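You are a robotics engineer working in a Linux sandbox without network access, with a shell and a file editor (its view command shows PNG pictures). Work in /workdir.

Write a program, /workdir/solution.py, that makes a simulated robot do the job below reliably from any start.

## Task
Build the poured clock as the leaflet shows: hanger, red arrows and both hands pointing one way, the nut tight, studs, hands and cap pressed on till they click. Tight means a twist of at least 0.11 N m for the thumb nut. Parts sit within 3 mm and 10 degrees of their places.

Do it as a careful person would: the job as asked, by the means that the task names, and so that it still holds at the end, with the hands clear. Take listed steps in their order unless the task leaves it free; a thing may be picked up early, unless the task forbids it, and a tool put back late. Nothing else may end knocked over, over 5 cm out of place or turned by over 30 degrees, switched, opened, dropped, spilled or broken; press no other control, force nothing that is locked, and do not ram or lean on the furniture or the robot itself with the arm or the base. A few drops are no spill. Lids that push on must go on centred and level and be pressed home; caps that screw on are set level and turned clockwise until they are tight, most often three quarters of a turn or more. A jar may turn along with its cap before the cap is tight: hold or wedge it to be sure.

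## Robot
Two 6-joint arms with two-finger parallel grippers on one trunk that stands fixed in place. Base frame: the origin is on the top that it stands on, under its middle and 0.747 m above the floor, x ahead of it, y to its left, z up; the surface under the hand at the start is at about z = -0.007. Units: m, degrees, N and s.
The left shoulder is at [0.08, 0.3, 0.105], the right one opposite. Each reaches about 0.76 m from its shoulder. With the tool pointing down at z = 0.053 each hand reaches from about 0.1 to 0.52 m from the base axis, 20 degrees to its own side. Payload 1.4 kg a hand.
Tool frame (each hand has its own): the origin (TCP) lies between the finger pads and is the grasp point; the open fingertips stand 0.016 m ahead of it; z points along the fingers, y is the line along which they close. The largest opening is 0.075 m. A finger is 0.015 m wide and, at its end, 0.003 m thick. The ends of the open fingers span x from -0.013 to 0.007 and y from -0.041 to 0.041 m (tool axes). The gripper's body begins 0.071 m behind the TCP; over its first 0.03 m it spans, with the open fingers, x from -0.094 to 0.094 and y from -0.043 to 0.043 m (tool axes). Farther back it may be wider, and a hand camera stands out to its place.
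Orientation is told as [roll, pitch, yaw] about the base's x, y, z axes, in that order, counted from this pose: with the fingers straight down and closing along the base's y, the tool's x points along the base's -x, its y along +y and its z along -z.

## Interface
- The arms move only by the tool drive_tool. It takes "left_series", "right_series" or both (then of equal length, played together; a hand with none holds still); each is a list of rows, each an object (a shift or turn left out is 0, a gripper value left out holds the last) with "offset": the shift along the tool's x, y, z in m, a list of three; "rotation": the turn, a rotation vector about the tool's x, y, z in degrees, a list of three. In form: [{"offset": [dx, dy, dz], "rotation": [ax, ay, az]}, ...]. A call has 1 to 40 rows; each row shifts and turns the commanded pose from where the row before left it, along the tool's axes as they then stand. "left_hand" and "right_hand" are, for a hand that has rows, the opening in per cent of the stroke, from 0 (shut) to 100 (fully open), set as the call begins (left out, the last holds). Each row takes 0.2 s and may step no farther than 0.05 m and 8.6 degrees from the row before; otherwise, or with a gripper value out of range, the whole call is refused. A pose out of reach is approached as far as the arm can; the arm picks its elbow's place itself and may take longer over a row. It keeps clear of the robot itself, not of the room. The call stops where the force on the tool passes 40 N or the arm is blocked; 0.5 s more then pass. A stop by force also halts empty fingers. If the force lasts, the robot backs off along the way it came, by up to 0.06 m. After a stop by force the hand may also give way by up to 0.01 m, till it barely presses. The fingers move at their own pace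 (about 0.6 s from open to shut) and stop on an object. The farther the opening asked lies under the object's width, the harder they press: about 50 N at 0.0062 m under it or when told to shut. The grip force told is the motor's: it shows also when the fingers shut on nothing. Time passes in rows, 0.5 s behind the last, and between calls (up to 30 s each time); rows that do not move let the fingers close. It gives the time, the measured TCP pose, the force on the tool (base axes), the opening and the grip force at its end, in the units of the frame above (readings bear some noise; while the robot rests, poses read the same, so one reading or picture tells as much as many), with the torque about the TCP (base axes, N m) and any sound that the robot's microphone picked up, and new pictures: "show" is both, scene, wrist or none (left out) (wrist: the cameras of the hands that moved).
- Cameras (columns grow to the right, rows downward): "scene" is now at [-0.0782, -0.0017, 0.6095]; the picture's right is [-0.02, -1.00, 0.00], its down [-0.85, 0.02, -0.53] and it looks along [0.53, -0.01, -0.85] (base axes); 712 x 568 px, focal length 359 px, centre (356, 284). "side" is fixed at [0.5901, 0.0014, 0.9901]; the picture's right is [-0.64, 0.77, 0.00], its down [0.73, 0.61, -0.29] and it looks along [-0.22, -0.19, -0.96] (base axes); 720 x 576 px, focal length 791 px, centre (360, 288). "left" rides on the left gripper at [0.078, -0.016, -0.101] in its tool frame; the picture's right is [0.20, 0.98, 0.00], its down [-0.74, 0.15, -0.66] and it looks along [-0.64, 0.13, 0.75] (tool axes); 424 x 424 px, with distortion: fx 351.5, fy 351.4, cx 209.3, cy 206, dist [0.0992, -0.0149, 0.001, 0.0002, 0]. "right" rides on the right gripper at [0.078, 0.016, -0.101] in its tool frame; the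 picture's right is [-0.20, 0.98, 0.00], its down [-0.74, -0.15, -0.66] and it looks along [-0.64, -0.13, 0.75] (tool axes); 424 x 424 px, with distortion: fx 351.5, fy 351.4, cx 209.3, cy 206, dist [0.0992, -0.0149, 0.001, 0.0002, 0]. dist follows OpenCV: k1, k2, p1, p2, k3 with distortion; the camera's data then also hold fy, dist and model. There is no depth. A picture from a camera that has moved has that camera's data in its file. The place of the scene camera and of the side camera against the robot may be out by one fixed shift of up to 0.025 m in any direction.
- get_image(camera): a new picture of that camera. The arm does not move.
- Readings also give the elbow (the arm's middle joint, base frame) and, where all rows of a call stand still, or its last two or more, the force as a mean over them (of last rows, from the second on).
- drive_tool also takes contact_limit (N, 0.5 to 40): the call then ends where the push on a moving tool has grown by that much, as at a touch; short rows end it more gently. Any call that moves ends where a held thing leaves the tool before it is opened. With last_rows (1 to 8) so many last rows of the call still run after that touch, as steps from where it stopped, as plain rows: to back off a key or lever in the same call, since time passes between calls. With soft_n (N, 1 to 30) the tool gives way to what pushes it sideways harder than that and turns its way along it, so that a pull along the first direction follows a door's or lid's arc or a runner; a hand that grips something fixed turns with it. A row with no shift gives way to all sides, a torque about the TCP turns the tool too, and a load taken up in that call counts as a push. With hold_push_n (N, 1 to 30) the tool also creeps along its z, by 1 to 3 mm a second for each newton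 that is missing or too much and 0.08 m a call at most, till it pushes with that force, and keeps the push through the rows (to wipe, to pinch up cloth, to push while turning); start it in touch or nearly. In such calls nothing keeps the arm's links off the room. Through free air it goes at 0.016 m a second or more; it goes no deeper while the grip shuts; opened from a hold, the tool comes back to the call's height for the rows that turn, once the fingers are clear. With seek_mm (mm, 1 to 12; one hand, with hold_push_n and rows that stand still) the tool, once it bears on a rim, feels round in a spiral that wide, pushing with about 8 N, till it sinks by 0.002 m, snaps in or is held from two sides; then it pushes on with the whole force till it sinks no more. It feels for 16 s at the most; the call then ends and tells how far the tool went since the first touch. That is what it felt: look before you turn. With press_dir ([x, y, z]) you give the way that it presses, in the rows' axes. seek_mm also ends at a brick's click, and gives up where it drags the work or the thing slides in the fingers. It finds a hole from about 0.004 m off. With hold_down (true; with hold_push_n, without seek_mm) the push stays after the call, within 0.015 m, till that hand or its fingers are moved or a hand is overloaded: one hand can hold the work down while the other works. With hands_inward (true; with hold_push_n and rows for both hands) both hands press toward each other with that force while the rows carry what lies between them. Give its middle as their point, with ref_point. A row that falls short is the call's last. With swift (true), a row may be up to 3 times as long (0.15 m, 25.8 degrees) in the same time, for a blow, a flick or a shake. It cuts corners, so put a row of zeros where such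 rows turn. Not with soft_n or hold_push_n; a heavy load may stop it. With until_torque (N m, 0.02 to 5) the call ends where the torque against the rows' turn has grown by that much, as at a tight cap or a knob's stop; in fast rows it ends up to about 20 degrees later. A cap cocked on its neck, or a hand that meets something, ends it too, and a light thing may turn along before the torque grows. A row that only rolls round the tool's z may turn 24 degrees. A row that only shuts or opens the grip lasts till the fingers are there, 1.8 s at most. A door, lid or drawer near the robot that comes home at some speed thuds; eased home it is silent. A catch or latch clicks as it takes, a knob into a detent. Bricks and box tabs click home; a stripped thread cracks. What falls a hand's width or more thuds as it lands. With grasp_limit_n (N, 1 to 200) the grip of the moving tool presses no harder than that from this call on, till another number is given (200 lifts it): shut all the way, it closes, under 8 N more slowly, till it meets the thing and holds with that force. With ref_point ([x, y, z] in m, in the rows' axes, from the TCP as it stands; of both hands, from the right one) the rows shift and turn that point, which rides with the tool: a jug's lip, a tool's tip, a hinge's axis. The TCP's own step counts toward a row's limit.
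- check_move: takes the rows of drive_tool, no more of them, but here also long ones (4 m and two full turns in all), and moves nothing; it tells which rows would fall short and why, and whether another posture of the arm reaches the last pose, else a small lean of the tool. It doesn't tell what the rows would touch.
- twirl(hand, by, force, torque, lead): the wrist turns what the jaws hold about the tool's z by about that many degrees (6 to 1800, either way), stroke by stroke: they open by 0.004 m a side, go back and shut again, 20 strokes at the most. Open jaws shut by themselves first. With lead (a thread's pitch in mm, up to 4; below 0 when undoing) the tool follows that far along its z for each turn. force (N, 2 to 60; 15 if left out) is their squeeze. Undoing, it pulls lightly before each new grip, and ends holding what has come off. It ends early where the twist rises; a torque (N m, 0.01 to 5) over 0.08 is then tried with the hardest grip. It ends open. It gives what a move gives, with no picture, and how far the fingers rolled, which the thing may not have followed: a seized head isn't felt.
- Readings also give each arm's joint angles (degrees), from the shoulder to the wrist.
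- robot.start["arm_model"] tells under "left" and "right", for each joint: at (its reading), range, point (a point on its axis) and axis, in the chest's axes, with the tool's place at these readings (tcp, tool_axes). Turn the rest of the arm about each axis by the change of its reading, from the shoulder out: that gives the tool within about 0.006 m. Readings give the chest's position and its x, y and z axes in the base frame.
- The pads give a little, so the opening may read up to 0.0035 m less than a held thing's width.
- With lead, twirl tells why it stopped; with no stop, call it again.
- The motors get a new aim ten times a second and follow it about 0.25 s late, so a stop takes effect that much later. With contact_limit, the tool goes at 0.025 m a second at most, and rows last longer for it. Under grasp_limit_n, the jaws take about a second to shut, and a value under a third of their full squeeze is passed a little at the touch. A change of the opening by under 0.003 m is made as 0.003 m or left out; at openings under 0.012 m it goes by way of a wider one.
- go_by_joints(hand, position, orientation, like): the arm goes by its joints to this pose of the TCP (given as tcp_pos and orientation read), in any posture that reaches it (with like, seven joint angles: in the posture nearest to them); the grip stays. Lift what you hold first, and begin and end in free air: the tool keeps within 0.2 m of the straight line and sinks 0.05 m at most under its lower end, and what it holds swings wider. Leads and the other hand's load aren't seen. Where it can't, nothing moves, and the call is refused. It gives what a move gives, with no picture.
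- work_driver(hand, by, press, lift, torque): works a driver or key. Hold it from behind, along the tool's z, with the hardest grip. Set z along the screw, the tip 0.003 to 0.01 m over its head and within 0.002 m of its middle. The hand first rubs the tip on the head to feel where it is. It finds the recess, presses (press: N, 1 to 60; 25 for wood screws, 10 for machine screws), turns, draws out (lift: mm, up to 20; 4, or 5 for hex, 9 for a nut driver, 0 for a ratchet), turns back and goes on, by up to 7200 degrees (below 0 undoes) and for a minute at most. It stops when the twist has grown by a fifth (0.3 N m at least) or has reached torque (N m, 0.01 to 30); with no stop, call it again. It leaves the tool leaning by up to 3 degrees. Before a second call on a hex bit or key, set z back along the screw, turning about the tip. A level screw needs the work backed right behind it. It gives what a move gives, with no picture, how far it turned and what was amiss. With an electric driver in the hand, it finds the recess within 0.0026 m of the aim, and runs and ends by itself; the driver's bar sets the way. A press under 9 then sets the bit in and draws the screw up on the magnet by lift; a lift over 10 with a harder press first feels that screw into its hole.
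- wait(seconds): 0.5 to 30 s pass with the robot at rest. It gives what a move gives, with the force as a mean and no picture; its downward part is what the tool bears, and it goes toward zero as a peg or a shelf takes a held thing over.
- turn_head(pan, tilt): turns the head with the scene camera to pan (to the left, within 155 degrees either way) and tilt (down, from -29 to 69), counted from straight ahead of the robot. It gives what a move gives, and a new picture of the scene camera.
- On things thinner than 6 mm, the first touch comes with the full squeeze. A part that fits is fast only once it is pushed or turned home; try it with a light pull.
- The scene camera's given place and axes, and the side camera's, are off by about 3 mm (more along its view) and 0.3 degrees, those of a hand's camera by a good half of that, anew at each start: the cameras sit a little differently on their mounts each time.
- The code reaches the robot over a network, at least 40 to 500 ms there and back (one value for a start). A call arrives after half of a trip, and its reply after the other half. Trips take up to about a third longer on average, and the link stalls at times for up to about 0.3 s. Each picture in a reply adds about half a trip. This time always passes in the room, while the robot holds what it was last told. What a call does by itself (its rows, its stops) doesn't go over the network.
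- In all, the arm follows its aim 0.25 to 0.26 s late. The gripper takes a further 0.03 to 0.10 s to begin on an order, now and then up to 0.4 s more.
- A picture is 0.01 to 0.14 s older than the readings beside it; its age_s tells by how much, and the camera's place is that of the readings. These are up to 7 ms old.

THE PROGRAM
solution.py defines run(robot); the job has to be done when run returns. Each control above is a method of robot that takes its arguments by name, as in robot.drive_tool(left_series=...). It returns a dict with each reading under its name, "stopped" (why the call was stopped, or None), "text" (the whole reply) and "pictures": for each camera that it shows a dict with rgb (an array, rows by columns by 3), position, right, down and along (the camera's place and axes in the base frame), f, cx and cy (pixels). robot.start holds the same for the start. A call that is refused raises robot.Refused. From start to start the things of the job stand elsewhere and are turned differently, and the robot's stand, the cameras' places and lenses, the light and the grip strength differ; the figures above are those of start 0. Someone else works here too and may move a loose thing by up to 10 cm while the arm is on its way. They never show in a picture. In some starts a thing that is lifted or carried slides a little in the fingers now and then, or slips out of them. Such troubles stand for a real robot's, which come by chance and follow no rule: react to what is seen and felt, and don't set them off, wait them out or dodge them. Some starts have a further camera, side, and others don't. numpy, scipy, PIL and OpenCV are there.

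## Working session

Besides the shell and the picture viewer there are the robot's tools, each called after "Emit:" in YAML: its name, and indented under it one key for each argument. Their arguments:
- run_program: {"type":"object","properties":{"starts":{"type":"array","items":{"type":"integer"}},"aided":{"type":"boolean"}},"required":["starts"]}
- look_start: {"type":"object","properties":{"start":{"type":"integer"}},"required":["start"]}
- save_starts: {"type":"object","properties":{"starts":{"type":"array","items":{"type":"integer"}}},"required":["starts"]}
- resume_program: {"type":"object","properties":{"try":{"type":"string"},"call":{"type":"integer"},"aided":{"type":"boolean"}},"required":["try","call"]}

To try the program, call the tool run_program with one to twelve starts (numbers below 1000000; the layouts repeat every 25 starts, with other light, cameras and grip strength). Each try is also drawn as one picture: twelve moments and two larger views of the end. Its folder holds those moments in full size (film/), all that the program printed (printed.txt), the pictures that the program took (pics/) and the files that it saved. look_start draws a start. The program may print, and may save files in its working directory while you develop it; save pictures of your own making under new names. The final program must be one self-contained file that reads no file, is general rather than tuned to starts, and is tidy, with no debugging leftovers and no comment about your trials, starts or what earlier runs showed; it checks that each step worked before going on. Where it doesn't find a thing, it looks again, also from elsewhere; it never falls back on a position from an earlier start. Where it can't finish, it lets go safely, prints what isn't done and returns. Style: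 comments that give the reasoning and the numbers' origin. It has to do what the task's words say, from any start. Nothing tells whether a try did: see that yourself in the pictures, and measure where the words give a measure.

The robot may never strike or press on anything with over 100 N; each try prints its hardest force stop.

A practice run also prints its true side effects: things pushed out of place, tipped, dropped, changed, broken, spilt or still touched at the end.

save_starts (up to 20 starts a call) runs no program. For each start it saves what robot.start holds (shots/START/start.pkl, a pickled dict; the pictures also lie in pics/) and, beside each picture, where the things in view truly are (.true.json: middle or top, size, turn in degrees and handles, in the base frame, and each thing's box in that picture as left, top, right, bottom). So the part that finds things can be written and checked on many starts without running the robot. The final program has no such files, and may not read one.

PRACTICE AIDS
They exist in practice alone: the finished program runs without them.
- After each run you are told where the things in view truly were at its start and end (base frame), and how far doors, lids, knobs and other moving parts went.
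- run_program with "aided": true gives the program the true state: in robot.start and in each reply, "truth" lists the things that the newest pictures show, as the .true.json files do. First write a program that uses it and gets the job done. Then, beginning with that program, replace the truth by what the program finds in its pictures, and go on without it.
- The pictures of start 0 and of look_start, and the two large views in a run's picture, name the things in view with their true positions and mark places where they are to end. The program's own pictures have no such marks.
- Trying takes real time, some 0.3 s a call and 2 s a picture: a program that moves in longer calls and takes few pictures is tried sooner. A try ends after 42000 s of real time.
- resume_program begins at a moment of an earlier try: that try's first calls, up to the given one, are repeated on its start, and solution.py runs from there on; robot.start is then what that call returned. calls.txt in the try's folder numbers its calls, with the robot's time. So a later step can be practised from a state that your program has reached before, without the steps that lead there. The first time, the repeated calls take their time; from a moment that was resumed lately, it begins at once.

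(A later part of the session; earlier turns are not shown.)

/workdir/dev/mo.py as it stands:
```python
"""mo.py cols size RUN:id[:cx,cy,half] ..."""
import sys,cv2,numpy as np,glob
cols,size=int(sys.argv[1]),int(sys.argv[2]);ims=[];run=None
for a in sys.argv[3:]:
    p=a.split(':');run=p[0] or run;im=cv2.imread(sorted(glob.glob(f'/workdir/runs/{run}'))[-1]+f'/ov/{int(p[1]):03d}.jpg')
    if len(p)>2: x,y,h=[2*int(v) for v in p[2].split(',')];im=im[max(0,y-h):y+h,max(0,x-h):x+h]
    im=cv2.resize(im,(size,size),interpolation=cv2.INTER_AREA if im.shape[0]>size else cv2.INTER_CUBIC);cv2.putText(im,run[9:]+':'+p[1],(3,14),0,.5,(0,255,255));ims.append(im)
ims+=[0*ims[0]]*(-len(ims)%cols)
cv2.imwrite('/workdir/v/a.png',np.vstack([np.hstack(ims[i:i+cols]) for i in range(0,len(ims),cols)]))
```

```bash
cd /workdir/runs; n=$(grep -n TROUBLE 081_start86/log.txt | head -1 | cut -d: -f1); sed -n "$((n-5)),$((n+42))p" 081_start86/log.txt | cut -c1-200; grep "TRUE" 081_start72/log.txt | tail -8 | cut -c1-130;  grep -B8 "TROUBLE" 081_start93/log.txt 081_start87/log.txt -h | cut -c1-170
```

```text
== put stud call 643 real 1431s cpu 71s
  c645 r 18r at [ 277.2 -303.5  397.4] lag [-1.4 -3.6 -3.5] F [2. 2. 3.] op 25.5   
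plan hour hand left lean 42 way 26 tip 0 cost 4.3 pick 0.5 1 stations
  c647 l 21r at [ 490.1 -144.6   54. ] lag [0.9 1.7 1.2] F [-1.  1.  0.] op 33.7 {'left_hand': 45.333333333333336}  
   p233:  hour!(106 0.45 0.2 m1.8) hour!(114 0.58 0.2 m3.8) minu!(92 0.45 0.9 m1.1) minu!(92 0.50 0.9 m1.2) boar!(62 0.58 0.8 m1.2) boar!(55 0.63 0.8 m4.1)
TROUBLE the hour hand is not seen where it should be
== trouble call 648 real 1439s cpu 73s
  c649 l 3r at [ 490.2 -142.1   54.1] lag [1.3 1.2 1.8] F [-1.  2.  0.] op 45.9 {'left_hand': 60.93333333333333}  
  c650 l 12r at [ 471.7 -126.5  113.7] lag [ 0.8  0.6 -0.3] F [-2.  1. -1.] op 45.9   
  c651 l 12r at [339.9 176.8 143. ] lag [-1.4  1.7 -1.2] F [ 2. -1.  1.] op 74.7 {'left_hand': 100.0}  
   p234:  dial(319 0.92 0.9 m1.4) hold!(97 0.36 0.9 m1.4) thum(64 0.91 0.9 m0.2) stud(27 1.00 0.5 m0.2) stud(24 1.00 0.5 m0.3) move!(23 0.61 0.5 m0.0) stud(22 0.91 0.8 m2.2) stud(18 1.00 0.5 m0.9)
  c654 l 6r at [292.4 193.2 109. ] lag [ 0.4  0.6 -2.5] F [0. 1. 1.] op 74.7 {'left_hand': 100.0}  
   p235:  dial(307 0.96 0.9 m0.7) hold!(150 0.34 0.8 m2.9) thum(62 0.97 0.5 m0.6) boar(61 0.97 0.8 m1.6) move!(30 0.63 0.5 m0.4) stud(25 1.00 0.4 m0.4) stud(24 0.92 1.0 m1.9) stud!(20 0.80 0.1 m0.6)
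  c657 l 16r at [379.7 137.  148.1] lag [-0.3 -0.3  0.6] F [-1.  0. -1.] op 74.7 {'left_hand': 100.0}  
   p236:  dial(249 0.98 0.8 m1.4) hold!(93 0.39 0.7 m1.3) thum(72 0.94 0.9 m0.2) puck(69 0.78 0.9 m1.4) puck(69 0.72 0.9 m0.6) stud(25 0.92 0.5 m0.4) stud(30 0.93 0.8 m1.4) stud!(22 0.64 0.6 m1.3)
  c659 l 16r at [323.7 182.1 132. ] lag [-1.2  1.1  0.1] F [0. 1. 0.] op 74.7 {'left_hand': 100.0}  
   p237:  dial(329 0.95 0.9 m0.8) hold!(100 0.25 1.0 m1.2) thum(65 0.97 0.9 m0.3) stud(30 0.97 0.7 m1.1) stud(23 1.00 0.9 m1.5) stud(22 1.00 0.3 m0.2) boar(20 1.00 0.7 m1.0) move!(23 0.74 0.5 m0.1)
  c661 l 5r at [370.4 185.7 109.8] lag [ 0.7 -3.6 -0.7] F [-2.  1. -1.] op 74.7 {'left_hand': 100.0}  
   p238:  hold(65 0.86 0.9 m1.2)=4.53 hold!(52 0.13 0.6 m0.3) hold!(79 0.14 0.2 m0.5) hold!(75 0.16 0.1 m0.2)
  c663 l 4r at [343.  179.7 141.1] lag [-1.7 -0.5  0.9] F [0. 1. 1.] op 74.7 {'left_hand': 100.0}  
   p239:  dial(318 0.87 0.9 m3.8) hold!(92 0.39 0.9 m2.1) thum(62 0.89 0.9 m0.8) move!(24 0.54 0.5 m0.1) stud(26 1.00 0.7 m0.6) stud(21 0.95 0.6 m0.7) stud(20 0.85 0.8 m1.9)
  c666 l 6r at [295.5 194.3 105.3] lag [-1.6  0.3  1.4] F [ 2. -2.  1.] op 74.7 {'left_hand': 100.0}  
   p240:  dial(309 0.95 0.9 m1.6) hold!(155 0.43 0.8 m3.3) thum(61 0.98 0.6 m0.4) boar(55 0.98 0.8 m0.9) stud(34 0.97 1.0 m2.9) stud(28 1.00 0.5 m0.8) move(30 0.83 0.5 m0.4) stud(21 0.90 0.2 m0.8)
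  c669 l 16r at [378.8 137.7 149. ] lag [ 0.9 -0.9 -0.2] F [-2.  1. -0.] op 74.7 {'left_hand': 100.0}  
   p241:  dial(244 0.98 0.8 m2.1) hold!(93 0.42 0.7 m1.4) puck(70 0.80 0.9 m1.6) puck(71 0.79 0.9 m0.5) thum(75 0.93 0.9 m0.3) stud(28 0.96 0.8 m0.9) stud(26 1.00 0.3 m0.7) stud(24 0.92 0.5 m0.6) stud
  c671 l 16r at [323.2 182.1 131.7] lag [-0.9  1.1  0.8] F [ 1. -0.  0.] op 74.7 {'left_hand': 100.0}  
   p242:  dial(324 0.95 0.9 m0.6) hold!(100 0.35 1.0 m1.4) thum(60 0.97 0.9 m0.7) stud(37 1.00 1.0 m1.4) stud(26 0.96 0.7 m0.9) stud(22 1.00 0.4 m0.2) move!(20 0.65 0.5 m0.1) boar(20 1.00 0.7 m0.1)
  c674 l 15r at [257.  204.2 240.3] lag [-1.7 -0.4  0.5] F [ 1. -0.  2.] op 74.7 {'left_hand': 100.0}  
   p243:  puck(74 0.85 1.0 m1.1) hold(211 0.79 0.9 m0.6)=4.31 hold(96 0.83 0.7 m0.6)=2.21 hold!(194 0.14 0.1 m0.2) hold!(35 0.31 0.3 m1.0)
  c677 l 15r at [340.6 174.7 141.4] lag [ 0.6  2.5 -0.1] F [ 1. -0.  1.] op 74.7 {'left_hand': 100.0}  
   p244:  dial(322 0.86 0.9 m3.3) hold!(94 0.46 0.9 m2.0) thum(67 0.90 0.9 m0.5) stud(35 0.97 0.8 m2.5) stud(25 0.96 0.7 m0.5) stud(22 1.00 0.7 m0.6) move!(20 0.70 0.5 m0.2)
  c680 l 6r at [296.5 192.8 107.6] lag [-2.1  1.7 -0.8] F [1. 0. 0.] op 74.7 {'left_hand': 100.0}  
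   p245:  dial(313 0.96 0.9 m1.5) hold!(141 0.52 0.8 m2.9) thum(57 0.96 0.6 m0.3) boar(56 0.96 0.8 m1.1) stud(38 0.89 1.0 m3.1) move(29 0.76 0.5 m0.2) stud(25 0.96 0.4 m1.0) stud!(22 0.86 0.1 m0.5)
  c683 l 16r at [379.6 137.8 149.1] lag [ 1.1 -0.9 -0.3] F [-2.  0. -1.] op 74.7 {'left_hand': 100.0}  
   p246:  dial(244 0.95 0.8 m2.9) hold!(92 0.53 0.6 m1.7) thum(75 0.95 0.9 m0.2) puck(70 0.79 0.9 m4.1) puck(71 0.83 0.9 m0.8) stud(31 1.00 0.2 m1.5) stud(29 1.00 0.8 m1.1) stud(24 0.96 0.5 m0.9) move
  c685 l 16r at [323.8 183.8 132.5] lag [-0.6 -0.4 -0. ] F [ 0. -0.  0.] op 74.7 {'left_hand': 100.0}  
   p247:  dial(326 0.95 0.9 m1.3) hold!(102 0.45 0.9 m2.1) thum(62 0.95 0.9 m0.3) stud(35 0.89 0.9 m1.1) move!(21 0.76 0.5 m0.1) stud(30 1.00 0.6 m1.0) stud(21 1.00 0.5 m0.1) boar(21 1.00 0.7 m0.1)
  c688 l 9r at [273.5 295.3 402.2] lag [ 0.5 -1.1  2. ] F [ 0. -1. -1.] op 74.7   
   p248:  hold!(57 0.54 0.5 m0.6) hold(54 0.76 0.5 m0.5)=1.54 hold!(23 0.85 0.1 m1.1) hold!(18 0.77 0.5 m1.0)
  c691 l 15r at [547.6 147.7 122.1] lag [-0.3 -2.6 -2.6] F [-4.  1. -1.] op 74.7 {'left_hand': 100.0}  
   p249:  dial!(89 0.16 -0.1 m1.0) dial!(92 0.16 0.1 m3.5) stud!(37 0.16 0.0 m0.6) stud!(37 0.19 0.0 m0.7)
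  c693 l 4r at [536.7 167.1 108.3] lag [-0.1  1.3 -0.3] F [ 1. -0. -0.] op 74.7 {'left_hand': 100.0}  
   p250:  dial!(95 0.17 0.1 m2.7) dial!(92 0.20 -0.0 m2.3) hold!(52 0.58 0.2 m1.3) hold!(44 0.52 0.3 m0.7) stud!(27 0.10 0.0 m1.4) stud!(31 0.10 0.0 m1.9)
  c695 l 19r at [578.8 124.5 139. ] lag [ 0.1  1.7 -1. ] F [ 1. -1.  1.] op 74.7 {'left_hand': 100.0}  
   p251:  dial!(75 0.37 0.2 m3.7) dial!(76 0.45 -0.0 m2.7) hold!(65 0.57 0.2 m3.6) hold!(65 0.55 0.2 m1.9) stud!(29 0.38 0.0 m2.0)
  c697 l 17r at [547.6 146.3 121.8] lag [-0.1 -1.  -2.2] F [ 1. -0.  1.] op 74.7 {'left_hand': 100.0}  
   p252:  dial!(91 0.15 0.0 m1.2) dial!(94 0.14 0.1 m2.0) stud!(30 0.20 0.0 m2.9) stud!(30 0.23 0.0 m3.0)
   p253:  hold(135 0.93 0.6 m0.2)=2.71 hold!(138 0.43 0.4 m0.2)
   TRUE stud [ 641. -579.   36.] z [29. 43.] yaw 174.0 tilt 2 | est [ 646.4 -572.2   37.6] yaw 0.5 tilt 1.0
   TRUE stud [ 461. -195.   40.] z [33. 47.] yaw -152.0 tilt 0 | est [ 464.9 -194.9   39.5] yaw 35.3 tilt 0.2
   TRUE hour hand [ 521. -438.   54.] z [50. 57.] yaw 155.0 tilt 0 | est [ 526.7 -438.7   53.2] yaw 154.8 tilt 0.1
   TRUE hour hand [ 425. -220.   53.] z [50. 57.] yaw -52.0 tilt 0 | est [ 427.7 -219.1   53.2] yaw -51.8 tilt 0.2
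   TRUE minute hand [ 557. -474.   51.] z [48. 55.] yaw 152.0 tilt 1 | est [ 563.3 -473.5   51.3] yaw 151.7 tilt 0.8
   TRUE minute hand [ 436. -211.   60.] z [57. 63.] yaw -52.0 tilt 0 | est [ 438.7 -209.8   59.4] yaw -50.8 tilt 0.3
   TRUE cap [ 248. -146.   32.] z [26. 38.] yaw -142.0 tilt 0 | est [ 250.7 -146.    31.5] yaw 0.2 tilt 0.6
   TRUE cap [ 412. -230.   69.] z [63. 75.] yaw -165.0 tilt 0 | est [ 415.1 -228.8   69.2] yaw -22.6 tilt 0.2
   p45:  hold(233 0.87 0.9 m1.4) move(160 0.84 0.8 m0.8) hang(74 0.78 0.6 m0.2) hang(72 0.78 0.5 m0.3) dial!(71 0.65 0.2 m2.5) dial!(68 0.76 0.1 m1.3)
   off [-1.54  0.36 32.73]
  c121 r 5r at [446.6  95.7  65.2] lag [ 0.3 -0.7  2.9] F [2. 2. 1.] op 20.8   
   p46:  hold(239 0.85 0.7 m1.4) move(171 0.73 0.5 m1.1) move(171 0.76 0.5 m1.1) dial!(70 0.51 0.1 m1.4) dial!(62 0.69 0.1 m1.2) hang!(68 0.53 0.3 m0.6) hang(68 0.74 0.4 
   off [ 0.36  1.85 21.51]
  c123 r 5r at [446.4  94.5  64.1] lag [ 0.6 -0.6 -7. ] F [1. 1. 4.] op 20.8   
   p47:  hold(245 0.86 0.9 m1.2) move(173 0.77 0.4 m0.9) move(173 0.83 0.4 m1.1) dial!(72 0.54 0.1 m2.2) dial!(69 0.72 0.1 m1.3) hang(69 0.70 0.5 m0.7) hang(60 0.72 0.4 m
   off [ 1.21  0.74 21.51]
TROUBLE a pose is out of the right arm's reach
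--
  c577 l 3r at [447.7  26.3  60.7] lag [-0.1  1.3 -0.2] F [ 1. -1.  0.] op 24.4 {'left_hand': 33.333333333333336}  
  c578 l 7r at [446.9  25.7 100.9] lag [-0.1  0.2 -3.5] F [-2.  2. -1.] op 24.4   
   p209:  dial(103 0.97 0.9 m0.9) move(53 0.94 0.5 m1.2) boar(51 1.00 0.8 m2.2) thum(50 0.84 0.9 m0.6) stud(41 0.90 0.7 m0.9)
   TRUE stud [454.  30.  39.] z [32. 46.] yaw -159.0 tilt 0 | est [447.   26.5  41.9] yaw 37.1 tilt 0.1
== put stud call 579 real 1313s cpu 68s
plan stud left lean 150 way 13 tip 0 cost 14.2 pick 1.1 19 stations
  c583 l 20r at [267.3  76.8  50.8] lag [-1.1  2.4 -4.5] F [0. 0. 0.] op 30.6 {'left_hand': 41.333333333333336}  
   p210:  hold!(48 0.29 0.7 m1.6) hold!(47 0.09 0.7 m0.3) cap(35 1.00 1.0 m0.4) stud!(32 0.84 0.0 m0.7) stud(31 0.94 0.0 m0.6)
TROUBLE the stud is not seen where it should be
--
== put stud call 574 real 1430s cpu 64s
  c575 r 11r at [ 351.8 -198.1   36.6] lag [ 1.2 -1.   1. ] F [-3. -0. -0.] op 74.9 {'right_hand': 100.0}  
   p199:  boar(175 0.96 0.8 m0.7) hour(96 0.99 0.0 m1.7) minu!(47 0.47 0.9 m0.4) minu(48 0.67 0.9 m0.7) stud!(42 0.00 0.0 m0.0) stud!(47 0.00 0.0 m0.0) stud!(40 0.00 0.0 
   TRUE stud [ 406. -205.    6.] z [ 0. 13.] yaw -51.0 tilt 92 | est [ 340.9 -195.8    7.4] yaw 94.7 tilt 90.2
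  c578 r 12r at [ 262.7 -299.5  381.8] lag [-1.8 -1.1  0.9] F [ 0.  1. -2.] op 74.9   
plan stud left lean 45 way 18 tip 0 cost 6.2 pick 1.1 1 stations
  c580 l 21r at [ 336.3 -182.7   48.7] lag [ 1.4  0.6 -4. ] F [-0.  1.  0.] op 30.8 {'left_hand': 41.333333333333336}  
   p200:  boar(240 0.87 0.9 m0.9) minu(89 0.81 0.8 m1.5) minu(93 0.97 0.8 m0.6)* hour(87 0.94 0.4 m1.0) stud!(40 0.10 0.0 m3.9) stud!(35 0.20 0.0 m2.3)
TROUBLE the stud is not seen where it should be
```

```bash
cd /workdir/dev; ./E mo.py 3 560 081_start86:233 :234 :235 :236 :237 :243; cd ../runs/081_start86; grep -n "plan\|TROUBLE\|press\|TRUE" log.txt | cut -c1-130 | tail -32; grep -o "p[0-9]*:\|hold!\?([0-9]* [0-9.]*" log.txt | tr '\n' ' ' | sed 's/p[0-9]*: p/p/g' | tr 'p' '\n' | grep hold | awk -F: '$1>120 && $1<234' | cut -c1-40 | tr '\n' '|'
```

```text
639:   TRUE dial [381. 159.  27.] z [25. 30.] yaw -10.0 tilt 0 | est [394.4 155.   27. ] yaw -9.5 tilt 0.2
650:   TRUE thumb nut [381. 158.  35.] z [31. 39.] yaw -135.0 tilt 0 | est [394.7 153.6  35.7] yaw -48.3 tilt 0.1
651:   TRUE dial [381. 159.  27.] z [24. 30.] yaw -11.0 tilt 0 | est [394.3 154.9  26.9] yaw -10.6 tilt 0.2
662:   TRUE thumb nut [382. 159.  35.] z [31. 39.] yaw -138.0 tilt 0 | est [395.3 153.7  35.7] yaw -48.3 tilt 0.2
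663:   TRUE dial [382. 159.  27.] z [24. 30.] yaw -9.0 tilt 0 | est [394.9 154.9  26.9] yaw -9.4 tilt 0.2
665:plan stud left lean 4 way 30 tip 0 cost 0.6 pick 0.3 4 stations
677:   TRUE stud [209.  32.  24.] z [17. 31.] yaw -116.0 tilt 1 | est [221.3  27.6  23.6] yaw -0.0 tilt 0.2
695:   press 25 True 32
700:   TRUE stud [322. 170.  32.] z [25. 39.] yaw -76.0 tilt 0 | est [335.7 165.7  31.4] yaw 40.7 tilt 0.2
702:plan stud left lean 8 way 31 tip 0 cost 0.7 pick 0.3 3 stations
720:   TRUE stud [236.  76.  24.] z [17. 31.] yaw 80.0 tilt 1 | est [248.4  71.1  24. ] yaw -0.2 tilt 0.1
744:   press 20 True 14
749:   TRUE stud [392. 217.  32.] z [25. 39.] yaw 119.0 tilt 0 | est [406.4 213.7  31.7] yaw 39.3 tilt 0.2
752:plan stud right lean 24 way 7 tip 0 cost 1.2 pick 0.3 2 stations
764:   TRUE stud [ 254. -191.   23.] z [17. 30.] yaw 128.0 tilt 1 | est [ 266.  -195.6   22.9] yaw 0.4 tilt 0.1
786:   press 14 True 58
791:   TRUE stud [371.  99.  32.] z [25. 39.] yaw 108.0 tilt 0 | est [384.5  94.8  31.2] yaw -19.6 tilt 0.2
793:plan stud right lean 40 way 1 tip 0 cost 2.4 pick 0.4 1 stations
805:   TRUE stud [ 482. -259.   26.] z [19. 33.] yaw -78.0 tilt 0 | est [ 494.  -265.6   25.5] yaw 0.1 tilt 0.5
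822:   press 20 True 126
827:   TRUE stud [441. 149.  32.] z [25. 39.] yaw -38.0 tilt 0 | est [454.1 143.8  31.3] yaw 40.2 tilt 0.2
830:plan hour hand left lean 42 way 26 tip 0 cost 4.3 pick 0.5 1 stations
833:TROUBLE the hour hand is not seen where it should be
929:   TRUE holder [383. 171.   8.] z [-9. 24.] yaw -8.0 tilt 0 | est [652.4 142.6   7.2] yaw -86.2 tilt 0.0
935:plan hour hand left lean 40 way 0 tip 0 cost inf pick 0.5 7 stations
936:plan pull [-39.41 -14.51   0.  ] 42.0 1.1742302134485632
955:plan hour hand left lean 40 way 0 tip 0 cost inf pick 0.4 7 stations
956:TROUBLE no hand can take the hour hand
969:plan hour hand left lean 40 way 0 tip 0 cost inf pick 0.4 7 stations
970:TROUBLE no hand can take the hour hand
983:plan hour hand left lean 40 way 0 tip 0 cost inf pick 0.4 7 stations
984:TROUBLE no hand can take the hour hand
121: hold(139 0.77 hold(133 0.86 |122: hold(217 0.86 |123: hold(141 0.78 hold(130 0.85 |124: hold(230 0.87 |125: hold(139 0.76 hold(133 0.81 |126: hold(226 0.80 hold(216 0.85 |127: hold(132 0.83 hold(133 0.85 |128: hold(218 0.78 hold(217 0.80 |129: hold(132 0.83 hold(129 0.84 |130: hold(202 0.74 hold(207 0.77 |131: hold(135 0.78 hold(130 0.79 |132: hold(171 0.74 hold(170 0.82 |133: hold(133 0.82 hold(131 0.82 |134: hold(163 0.72 hold(163 0.82 |135: hold(72 0.81 |136: hold(140 0.69 |141: hold(40 0.82 |142: hold(31 0.90 |143: hold(31 0.87 |144: hold(31 0.90 |145: hold(23 0.96 |146: hold(20 0.95 |147: hold(19 1.00 |148: hold!(18 0.22 |149: hold!(18 0.28 |150: hold(43 0.84 |155: hold(30 0.83 |156: hold(21 1.00 |157: hold(18 0.94 |158: hold(16 1.00 |159: hold(16 0.94 |161: hold!(28 0.32 |162: hold!(70 0.39 |163: hold!(39 0.44 |164: hold!(37 0.38 |165: hold!(39 0.38 |166: hold!(43 0.37 |167: hold(53 0.85 |168: hold(34 0.82 |169: hold(30 0.83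 |170: hold(48 0.92 |171: hold(30 0.83 |172: hold(44 0.86 |173: hold(40 0.88 |174: hold(44 0.86 |175: hold(28 0.86 |176: hold(33 0.94 |177: hold(48 0.90 |178: hold(40 0.85 |179: hold(30 0.83 |180: hold(44 0.86 |181: hold(33 0.85 |182: hold(43 0.91 |183: hold(36 0.86 |184: hold(45 0.89 |185: hold(36 0.89 |186: hold(40 0.90 |187: hold(30 0.90 |188: hold(43 0.93 |189: hold(30 0.93 |190: hold(37 0.92 |195: hold(188 0.71 |196: hold(177 0.72 |197: hold(172 0.60 |198: hold(172 0.65 |199: hold!(185 0.44 hold(183 0.78 |200: hold!(80 0.54 hold(79 0.81 |201: hold!(71 0.56 hold(71 0.80 |202: hold(69 0.80 hold(69 0.81 |203: hold(70 0.83 hold(69 0.86 |204: hold(66 0.83 hold(68 0.85 |205: hold(78 0.81 hold(80 0.79 |206: hold(45 0.82 |207: hold(43 0.79 |208: hold(45 0.82 |209: hold(44 0.84 |210: hold(43 0.84 |211: hold(45 0.84 |212: hold!(50 0.52 |213: hold(69 0.84 hold(70 0.79 |214: hold(50 0.76 hold(52 0.83 |215: hold(51 0.75 hold(51 0.80 |217: hold(63 0.75 |218: hold!(92 0.58 |219: hold(91 0.65 |220: hold!(91 0.63 |221: hold!(100 0.53 |222: hold!(100 0.46 |223: hold(55 0.69 |
```

View /workdir/v/a.png

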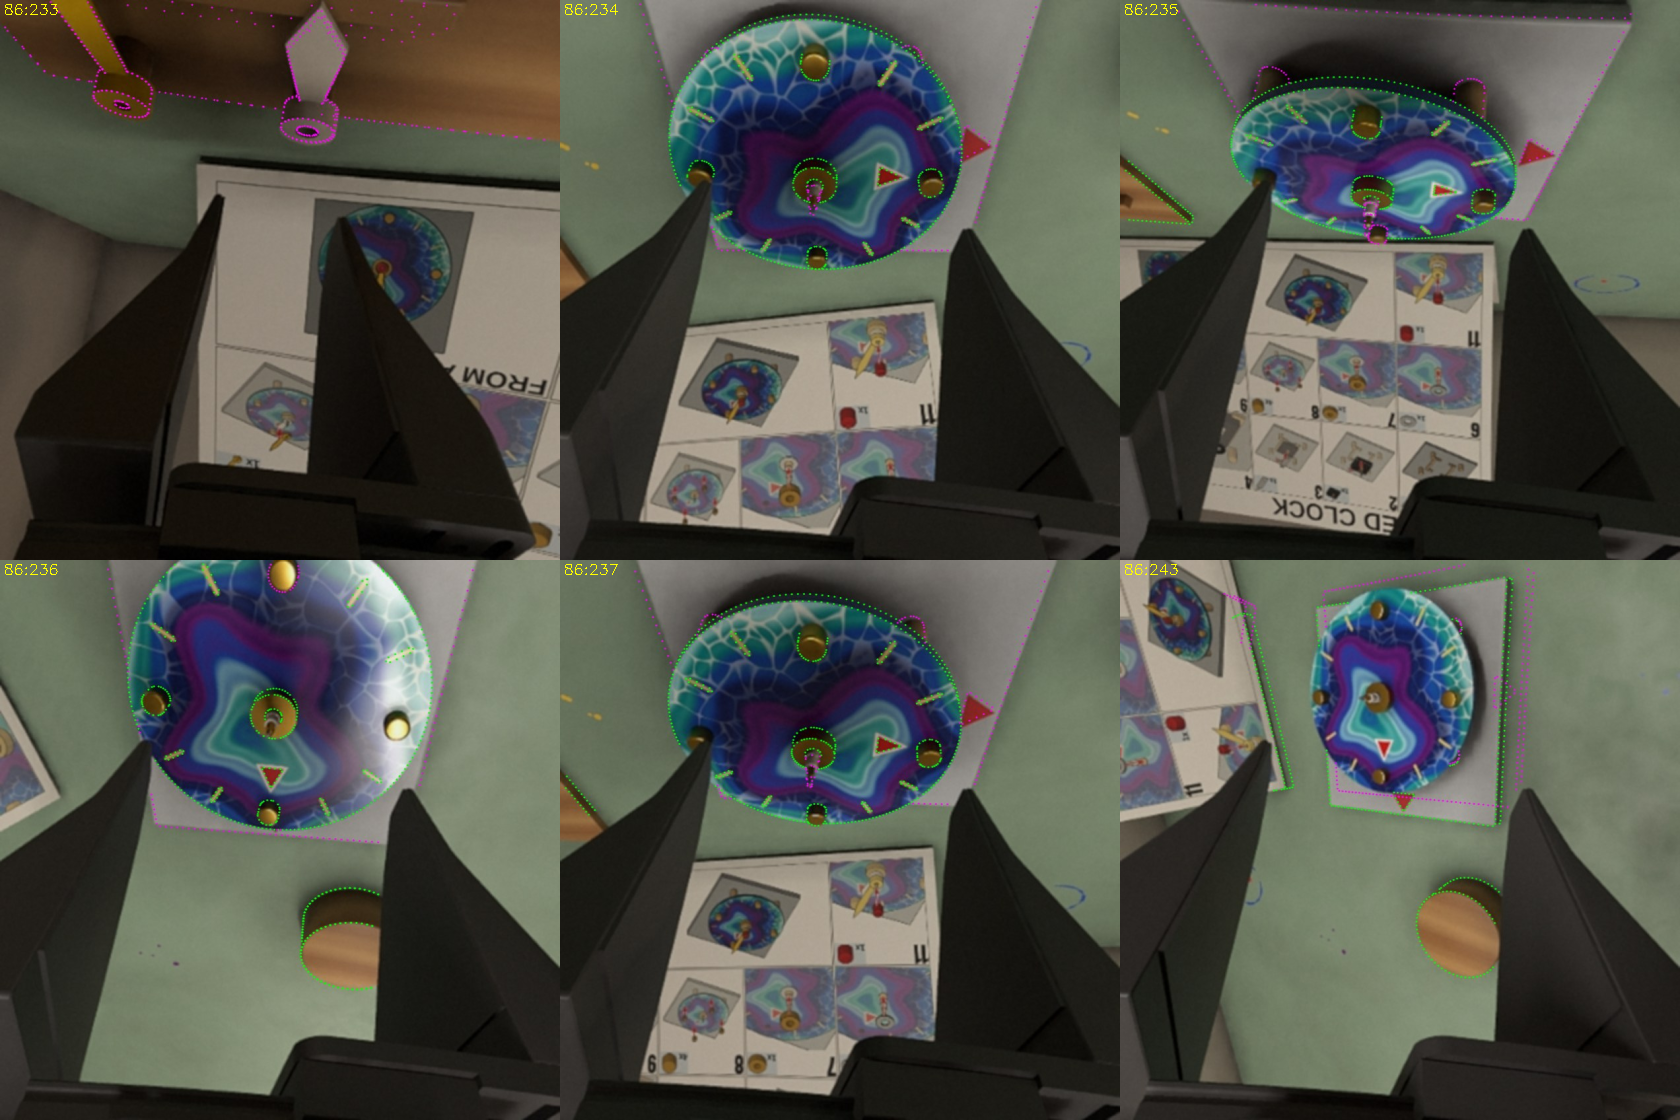

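```bash
cd /workdir/src; wc -l *.py; cat f_world.py
```

```text
   142 a_base.py
   261 b_shapes.py
   111 c_belief.py
   299 d_vision.py
   290 e_arm.py
   215 f_world.py
   220 g_motion.py
   251 h_search.py
   323 i_planning.py
   420 j_handling.py
   164 k_job.py
  2696 total
# ------------------------------------------------------------------ the table and what is on it

class World:
    """Keeps track of the things by the cameras."""

    def __init__(self, robot):
        self.robot = robot
        self.belief = belief = Belief()
        self.random = np.random.default_rng(0)
        self.arms = [Arm(robot, belief, name) for name in ("left", "right")]
        self.table = Frame(belief, None, shift(z=-5), doubt(z=4))
        # The head camera is out by one shift of up to 25 mm, and sits loosely on its mount.
        self.head = Frame(belief, Frame(belief, None, np.eye(4), doubt(10, 10)), np.eye(4),
                          doubt(2, 4, 0.25, 0.25))
        self.things = []
        self.reference = {}             # the table's colour in each camera's pictures
        self.sought = None              # a thing that may have been pushed or dropped
        self.sides = None               # the equations of the green top's edges

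    def new(self, name):
        self.things.append(Thing(self.belief, name, SHAPES[name]))
        return self.things[-1]

    def placed(self):
        return {thing: thing.pose for thing in self.things
                if thing.rests_on(self.table) or isinstance(thing.parent, Arm)}

    def on_top(self, points):
        """Which points are over the green top, give or take the head camera's shift. What lies
        on the next top is someone else's, so no arm is sent there."""
        return (np.asarray(points)[..., :2] @ self.sides[:, :2].T + self.sides[:, 2]).max(-1) < 30

    def picture(self, arm=None, data=None):
        """A picture of an arm's camera or of the head's, with the robot masked out."""
        name = arm.name if arm else "scene"
        data = data or self.robot.get_image(camera=name)["pictures"][name]
        seen = self.reference.setdefault(name, [])
        if (colour := table_colour(data["rgb"])) is not None:
            seen.append(colour)
        reference = np.median(seen, 0) if seen else np.array([-0.08, -0.18, 4.8])
        if arm:
            picture = Picture(data, arm.camera, reference)
            picture.clear[345:] = 0             # the gripper's body fills these rows
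            hulls = apply(inv(arm.camera.within(arm)), finger_hulls(arm.opening, 1))
        else:
            head = copy.copy(self.head)         # shares the unknowns, keeps this picture's pose
            head.local = shift(*np.multiply(data["position"], 1000))
            head.local[:3, :3] = Rotation.from_matrix(np.transpose(
                [data["right"], data["down"], data["along"]])).as_matrix()
            picture = Picture(data, head, reference)
            hulls = [apply(inv(head.pose), hull) for each in self.arms
                     for hull in self.arm_hulls(each)]
        for hull in hulls:
            picture.fill(picture.clear, hull, 0)
        return picture

    @staticmethod
    def arm_hulls(arm):
        links = arm.base @ link_poses(arm.side, arm.true_joints)
        half = max(43, arm.opening / 2 + 28)
        boxes = [(0, (-35, 50), (-40, 40), (-90, 30)), (1, (-30, 30), (-35, 35), (0, 295)),
                 (2, (-85, -30), (-30, 30), (-10, 260)), (3, (-100, 35), (-38, 38), (-30, 105)),
                 (6, (-75, -13), (-31, 31), (-195, -85)), (6, (-90, 7), (-half, half), (-88, -50))]
        return [apply(links[k], np.array(list(itertools.product(*spans)))) for k, *spans in boxes]

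    def fit(self, picture, thing, span=99):
        """Fits one thing near where it is believed to be. Gives how well it fits, or 0 if it
        is not seen there; the belief changes only with a good fit."""
        belief = self.belief
        mean, cov, blockers = belief.mean, belief.cov, self.placed()
        outline = Outline(picture, thing, blockers)
        if (count := len(outline.edges)) < 16:
            return 0
        riders = (Outline(picture, other, blockers) for other in blockers if other.rests_on(thing))
        change = rough_fit(outline, riders, self.random, span)
        if np.any(change):
            belief.mean = mean + change
            outline = Outline(picture, thing, self.placed())
        merit = 0
        if len(outline.edges) >= 16:
            share = fine_fit(outline, mean) * min(1, 1.15 * len(outline.edges) / count)
            colour = outline.colour_share()
            # Clutter puts an edge under a third of the points by chance, and under more of few.
            needed = 0.65 + 1.3 / np.sqrt(len(outline.edges))
            held = isinstance(thing.parent, Arm)        # then it is there, whatever is behind it
            mirrors = thing.name in ("hanger", "steel washer")     # these take on any colour
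            merit = share + 0.3 * min(max(colour, 0.5) if held or mirrors else colour, 0.6)
            merit *= merit > needed - 0.05 * held
            log_fit(picture, outline, share, colour, merit, mean, cov)  #dev
        if not merit:
            belief.mean, belief.cov = mean, cov
        return merit

    def give_leeway(self, thing):
        """Allows for a thing having been nudged, or having slid in the fingers, unnoticed."""
        yaw = 0 if thing.name in ROUND else 6
        if isinstance(thing.parent, Arm):       # it pivots between the pads, and slides up or down
            thing.loosen([0.5, 0.2, 0.5, 2 * DEG, 6 * DEG, 2 * DEG], thing.parent.pose @ shift(z=12))
            thing.loosen(doubt(0, 2 * (thing.name != "dial"), 0, yaw * thing.name.endswith("hand")),
                         upright(thing.pose))
        elif thing is self.sought:              # it may lie tipped over an edge
            thing.loosen(doubt(5, 3, 6, 2 * yaw), upright(thing.pose))
        elif thing.parent is self.table or thing.name in KNOBS and thing.parent.name == "board":
            thing.loosen(doubt(3, 1.5 * (thing.name in KNOBS), 0, yaw / 2, thing.local))
        else:                                   # the holder's brackets keep the movement's turn
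            thing.loosen(doubt(0.4, 0, 0, yaw * (thing.name != "movement")))

    def track(self, picture, thing, edges, biggest):
        """Fits a thing where it is believed to be. Unless that fits well, it is also tried
        within its leeway, and left there if that fits clearly better. Gives the merit."""
        belief = self.belief
        before = belief.mean, belief.cov
        merit = self.fit(picture, thing)
        edge_on = thing.name == "dial" and thing.parent is picture.camera.parent
        if merit < 1 and edges > 30 and not edge_on:
            first, (belief.mean, belief.cov) = (belief.mean, belief.cov), before
            self.give_leeway(thing)
            if biggest and edges > 100 and isinstance(arm := picture.camera.parent, Arm):
                belief.fade(arm.play, 1, 2.5 * PLAY)    # it may be the arm, in a posture new to it
            least = 0 if isinstance(thing.parent, Arm) else 0.8 + 1.3 / np.sqrt(edges)
            if (second := self.fit(picture, thing)) > max(merit + 0.1, least):
                DEV.line += "*"  #dev
                return second
            belief.mean, belief.cov = first
        return merit

    def observe(self, picture, names=SHAPES.keys() - {"leaflet"}):
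        """Fits the things in the picture, the biggest first. Gives those it saw."""
        log_picture(self, picture)  #dev
        blockers, merits = self.placed(), {}
        sizes = {thing: len(Outline(picture, thing, blockers).edges)
                 for thing in blockers if thing.name in names}
        for thing in sorted(sizes, key=sizes.get, reverse=True):
            # A thing has not moved if something much bigger on it was just seen in its place.
            pinned = any(merit >= 1 and other.rests_on(thing) and sizes[other] > 1.5 * sizes[thing]
                         for other, merit in merits.items())
            if sizes[thing] >= 16:
                merits[thing] = (self.fit(picture, thing) if pinned
                                 else self.track(picture, thing, sizes[thing], not merits))
        return {thing for thing in merits if merits[thing]}

    def spots_of(self, thing):
        """The colour spots of a thing and, with less weight, of what lies on it."""
        return np.concatenate([
            np.c_[apply(part.within(thing), part.shape.spots[:, :3]),
                  part.shape.spots[:, 3:] * [1, 1 if part is thing else 0.25]]
            for part in self.things if part is thing or part.rests_on(thing)])

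    def guesses(self, picture, thing, z):
        """Upright poses at the height z whose colours suit the picture, the best first."""
        spots = self.spots_of(thing)
        size = norm(thing.shape.corners[:, :2], axis=1).max()
        view = inv(picture.camera.pose)
        scale = picture.focal[0] / (picture.camera.pose[2, 3] - z) / 1.3      # pixels a mm
        stride = int(np.clip(size * scale / 5, 2, 16))
        blur = 1 if stride < 3 else 2 if stride < 8 else 4
        places = picture.on_level(grid(*(np.arange(4, n - 4, stride) for n in picture.size)), z)
        if not self.on_top(places).any():
            return []
        places = twist(np.pad(places[self.on_top(places)], [(0, 0), (0, 3)]))
        turns = turn(Z, np.arange(0, 360, 5) * DEG)
        merit = np.max([picture.colour_match(view @ places @ each, spots, blur)
                        for each in turns[::9]], 0)
        poses = places[np.argsort(-merit)[:60]] @ turns[:, None]
        for step in (0.12, 0.05, 0.02, 0):          # each turn finds its own best place
            merit = picture.colour_match(view @ poses, spots, blur if step > 0.03 else 1)
            best = poses[np.arange(len(turns)), merit.argmax(1)]
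            nudges = grid(range(-2, 3), range(-2, 3)) * step * min(size, 100)
            poses = twist(np.pad(nudges, [(0, 0), (0, 4)])) @ best[:, None]
        merit = merit.max(1)
        peaks = np.flatnonzero(merit >= np.max([np.roll(merit, k) for k in range(-4, 5)], 0))
        return [best[k] for k in peaks[np.argsort(-merit[peaks])][:4] if merit[k] > 0.25]

    def try_poses(self, picture, thing, choices, favours=0.0):
        """Keeps the (parent, local pose, doubt) that fits the picture best, if any does.
        Gives the merit of each, 0 where it does not fit."""
        before = thing.parent, thing.local, self.belief.mean, self.belief.cov
        merits, result = np.zeros(len(choices)), before
        for k, (choice, favour) in enumerate(zip(choices, merits + favours)):
            self.belief.mean, self.belief.cov = before[2:]
            thing.put(*choice)
            if merit := self.fit(picture, thing, 5):
                merit += favour + (picture.cover(thing) / 100 if thing.name in KNOBS else 1.6 *
                                   picture.colour_match(thing.within(picture.camera),
                                                        self.spots_of(thing), 0))
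                DEV.line += f"={merit:.2f}"  #dev
            if merit > merits.max():
                result = *choice[:2], self.belief.mean, self.belief.cov
            merits[k] = merit
        thing.parent, thing.local, self.belief.mean, self.belief.cov = result
        return merits

    def find(self, picture, thing):
        """Looks all over the picture for a thing that stands on the table or on the puck."""
        log_picture(self, picture)  #dev
        floor = self.table.pose
        z = floor[2, 3] + (35.2 if thing.name == "dial" else 0)
        sigmas = doubt(40, 2, 1, 15) if thing.name == "leaflet" else doubt(40, 0.1, 0.1, 15)
        choices = [(self.table, inv(floor) @ pose, sigmas) for pose in self.guesses(picture, thing, z)]
        return (self.try_poses(picture, thing, choices) > 0).any()

    def read_arrow(self, picture, thing):
        """Outlines repeat as a thing turns; a close picture of its red arrow settles its turn."""
        if thing.name not in ("dial", "movement"):
            return True
        arrow = thing.shape.spots[thing.shape.spots[:, 3] == RED]
        angles = np.arange(0, 360, 3 if thing.name == "dial" else 90) * DEG
        merit = picture.colour_match(thing.within(picture.camera) @ turn(Z, angles), arrow, 1)
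        if merit.max() < 0.4 * arrow[:, 4].sum():
            return False
        if merit[0] < 0.8 * merit.max():
            thing.hand_over(thing.parent, turn(Z, angles[merit.argmax()]))
            thing.loosen(doubt(0.5, 0, 0, 3))
            return bool(self.fit(picture, thing))
        return True
```

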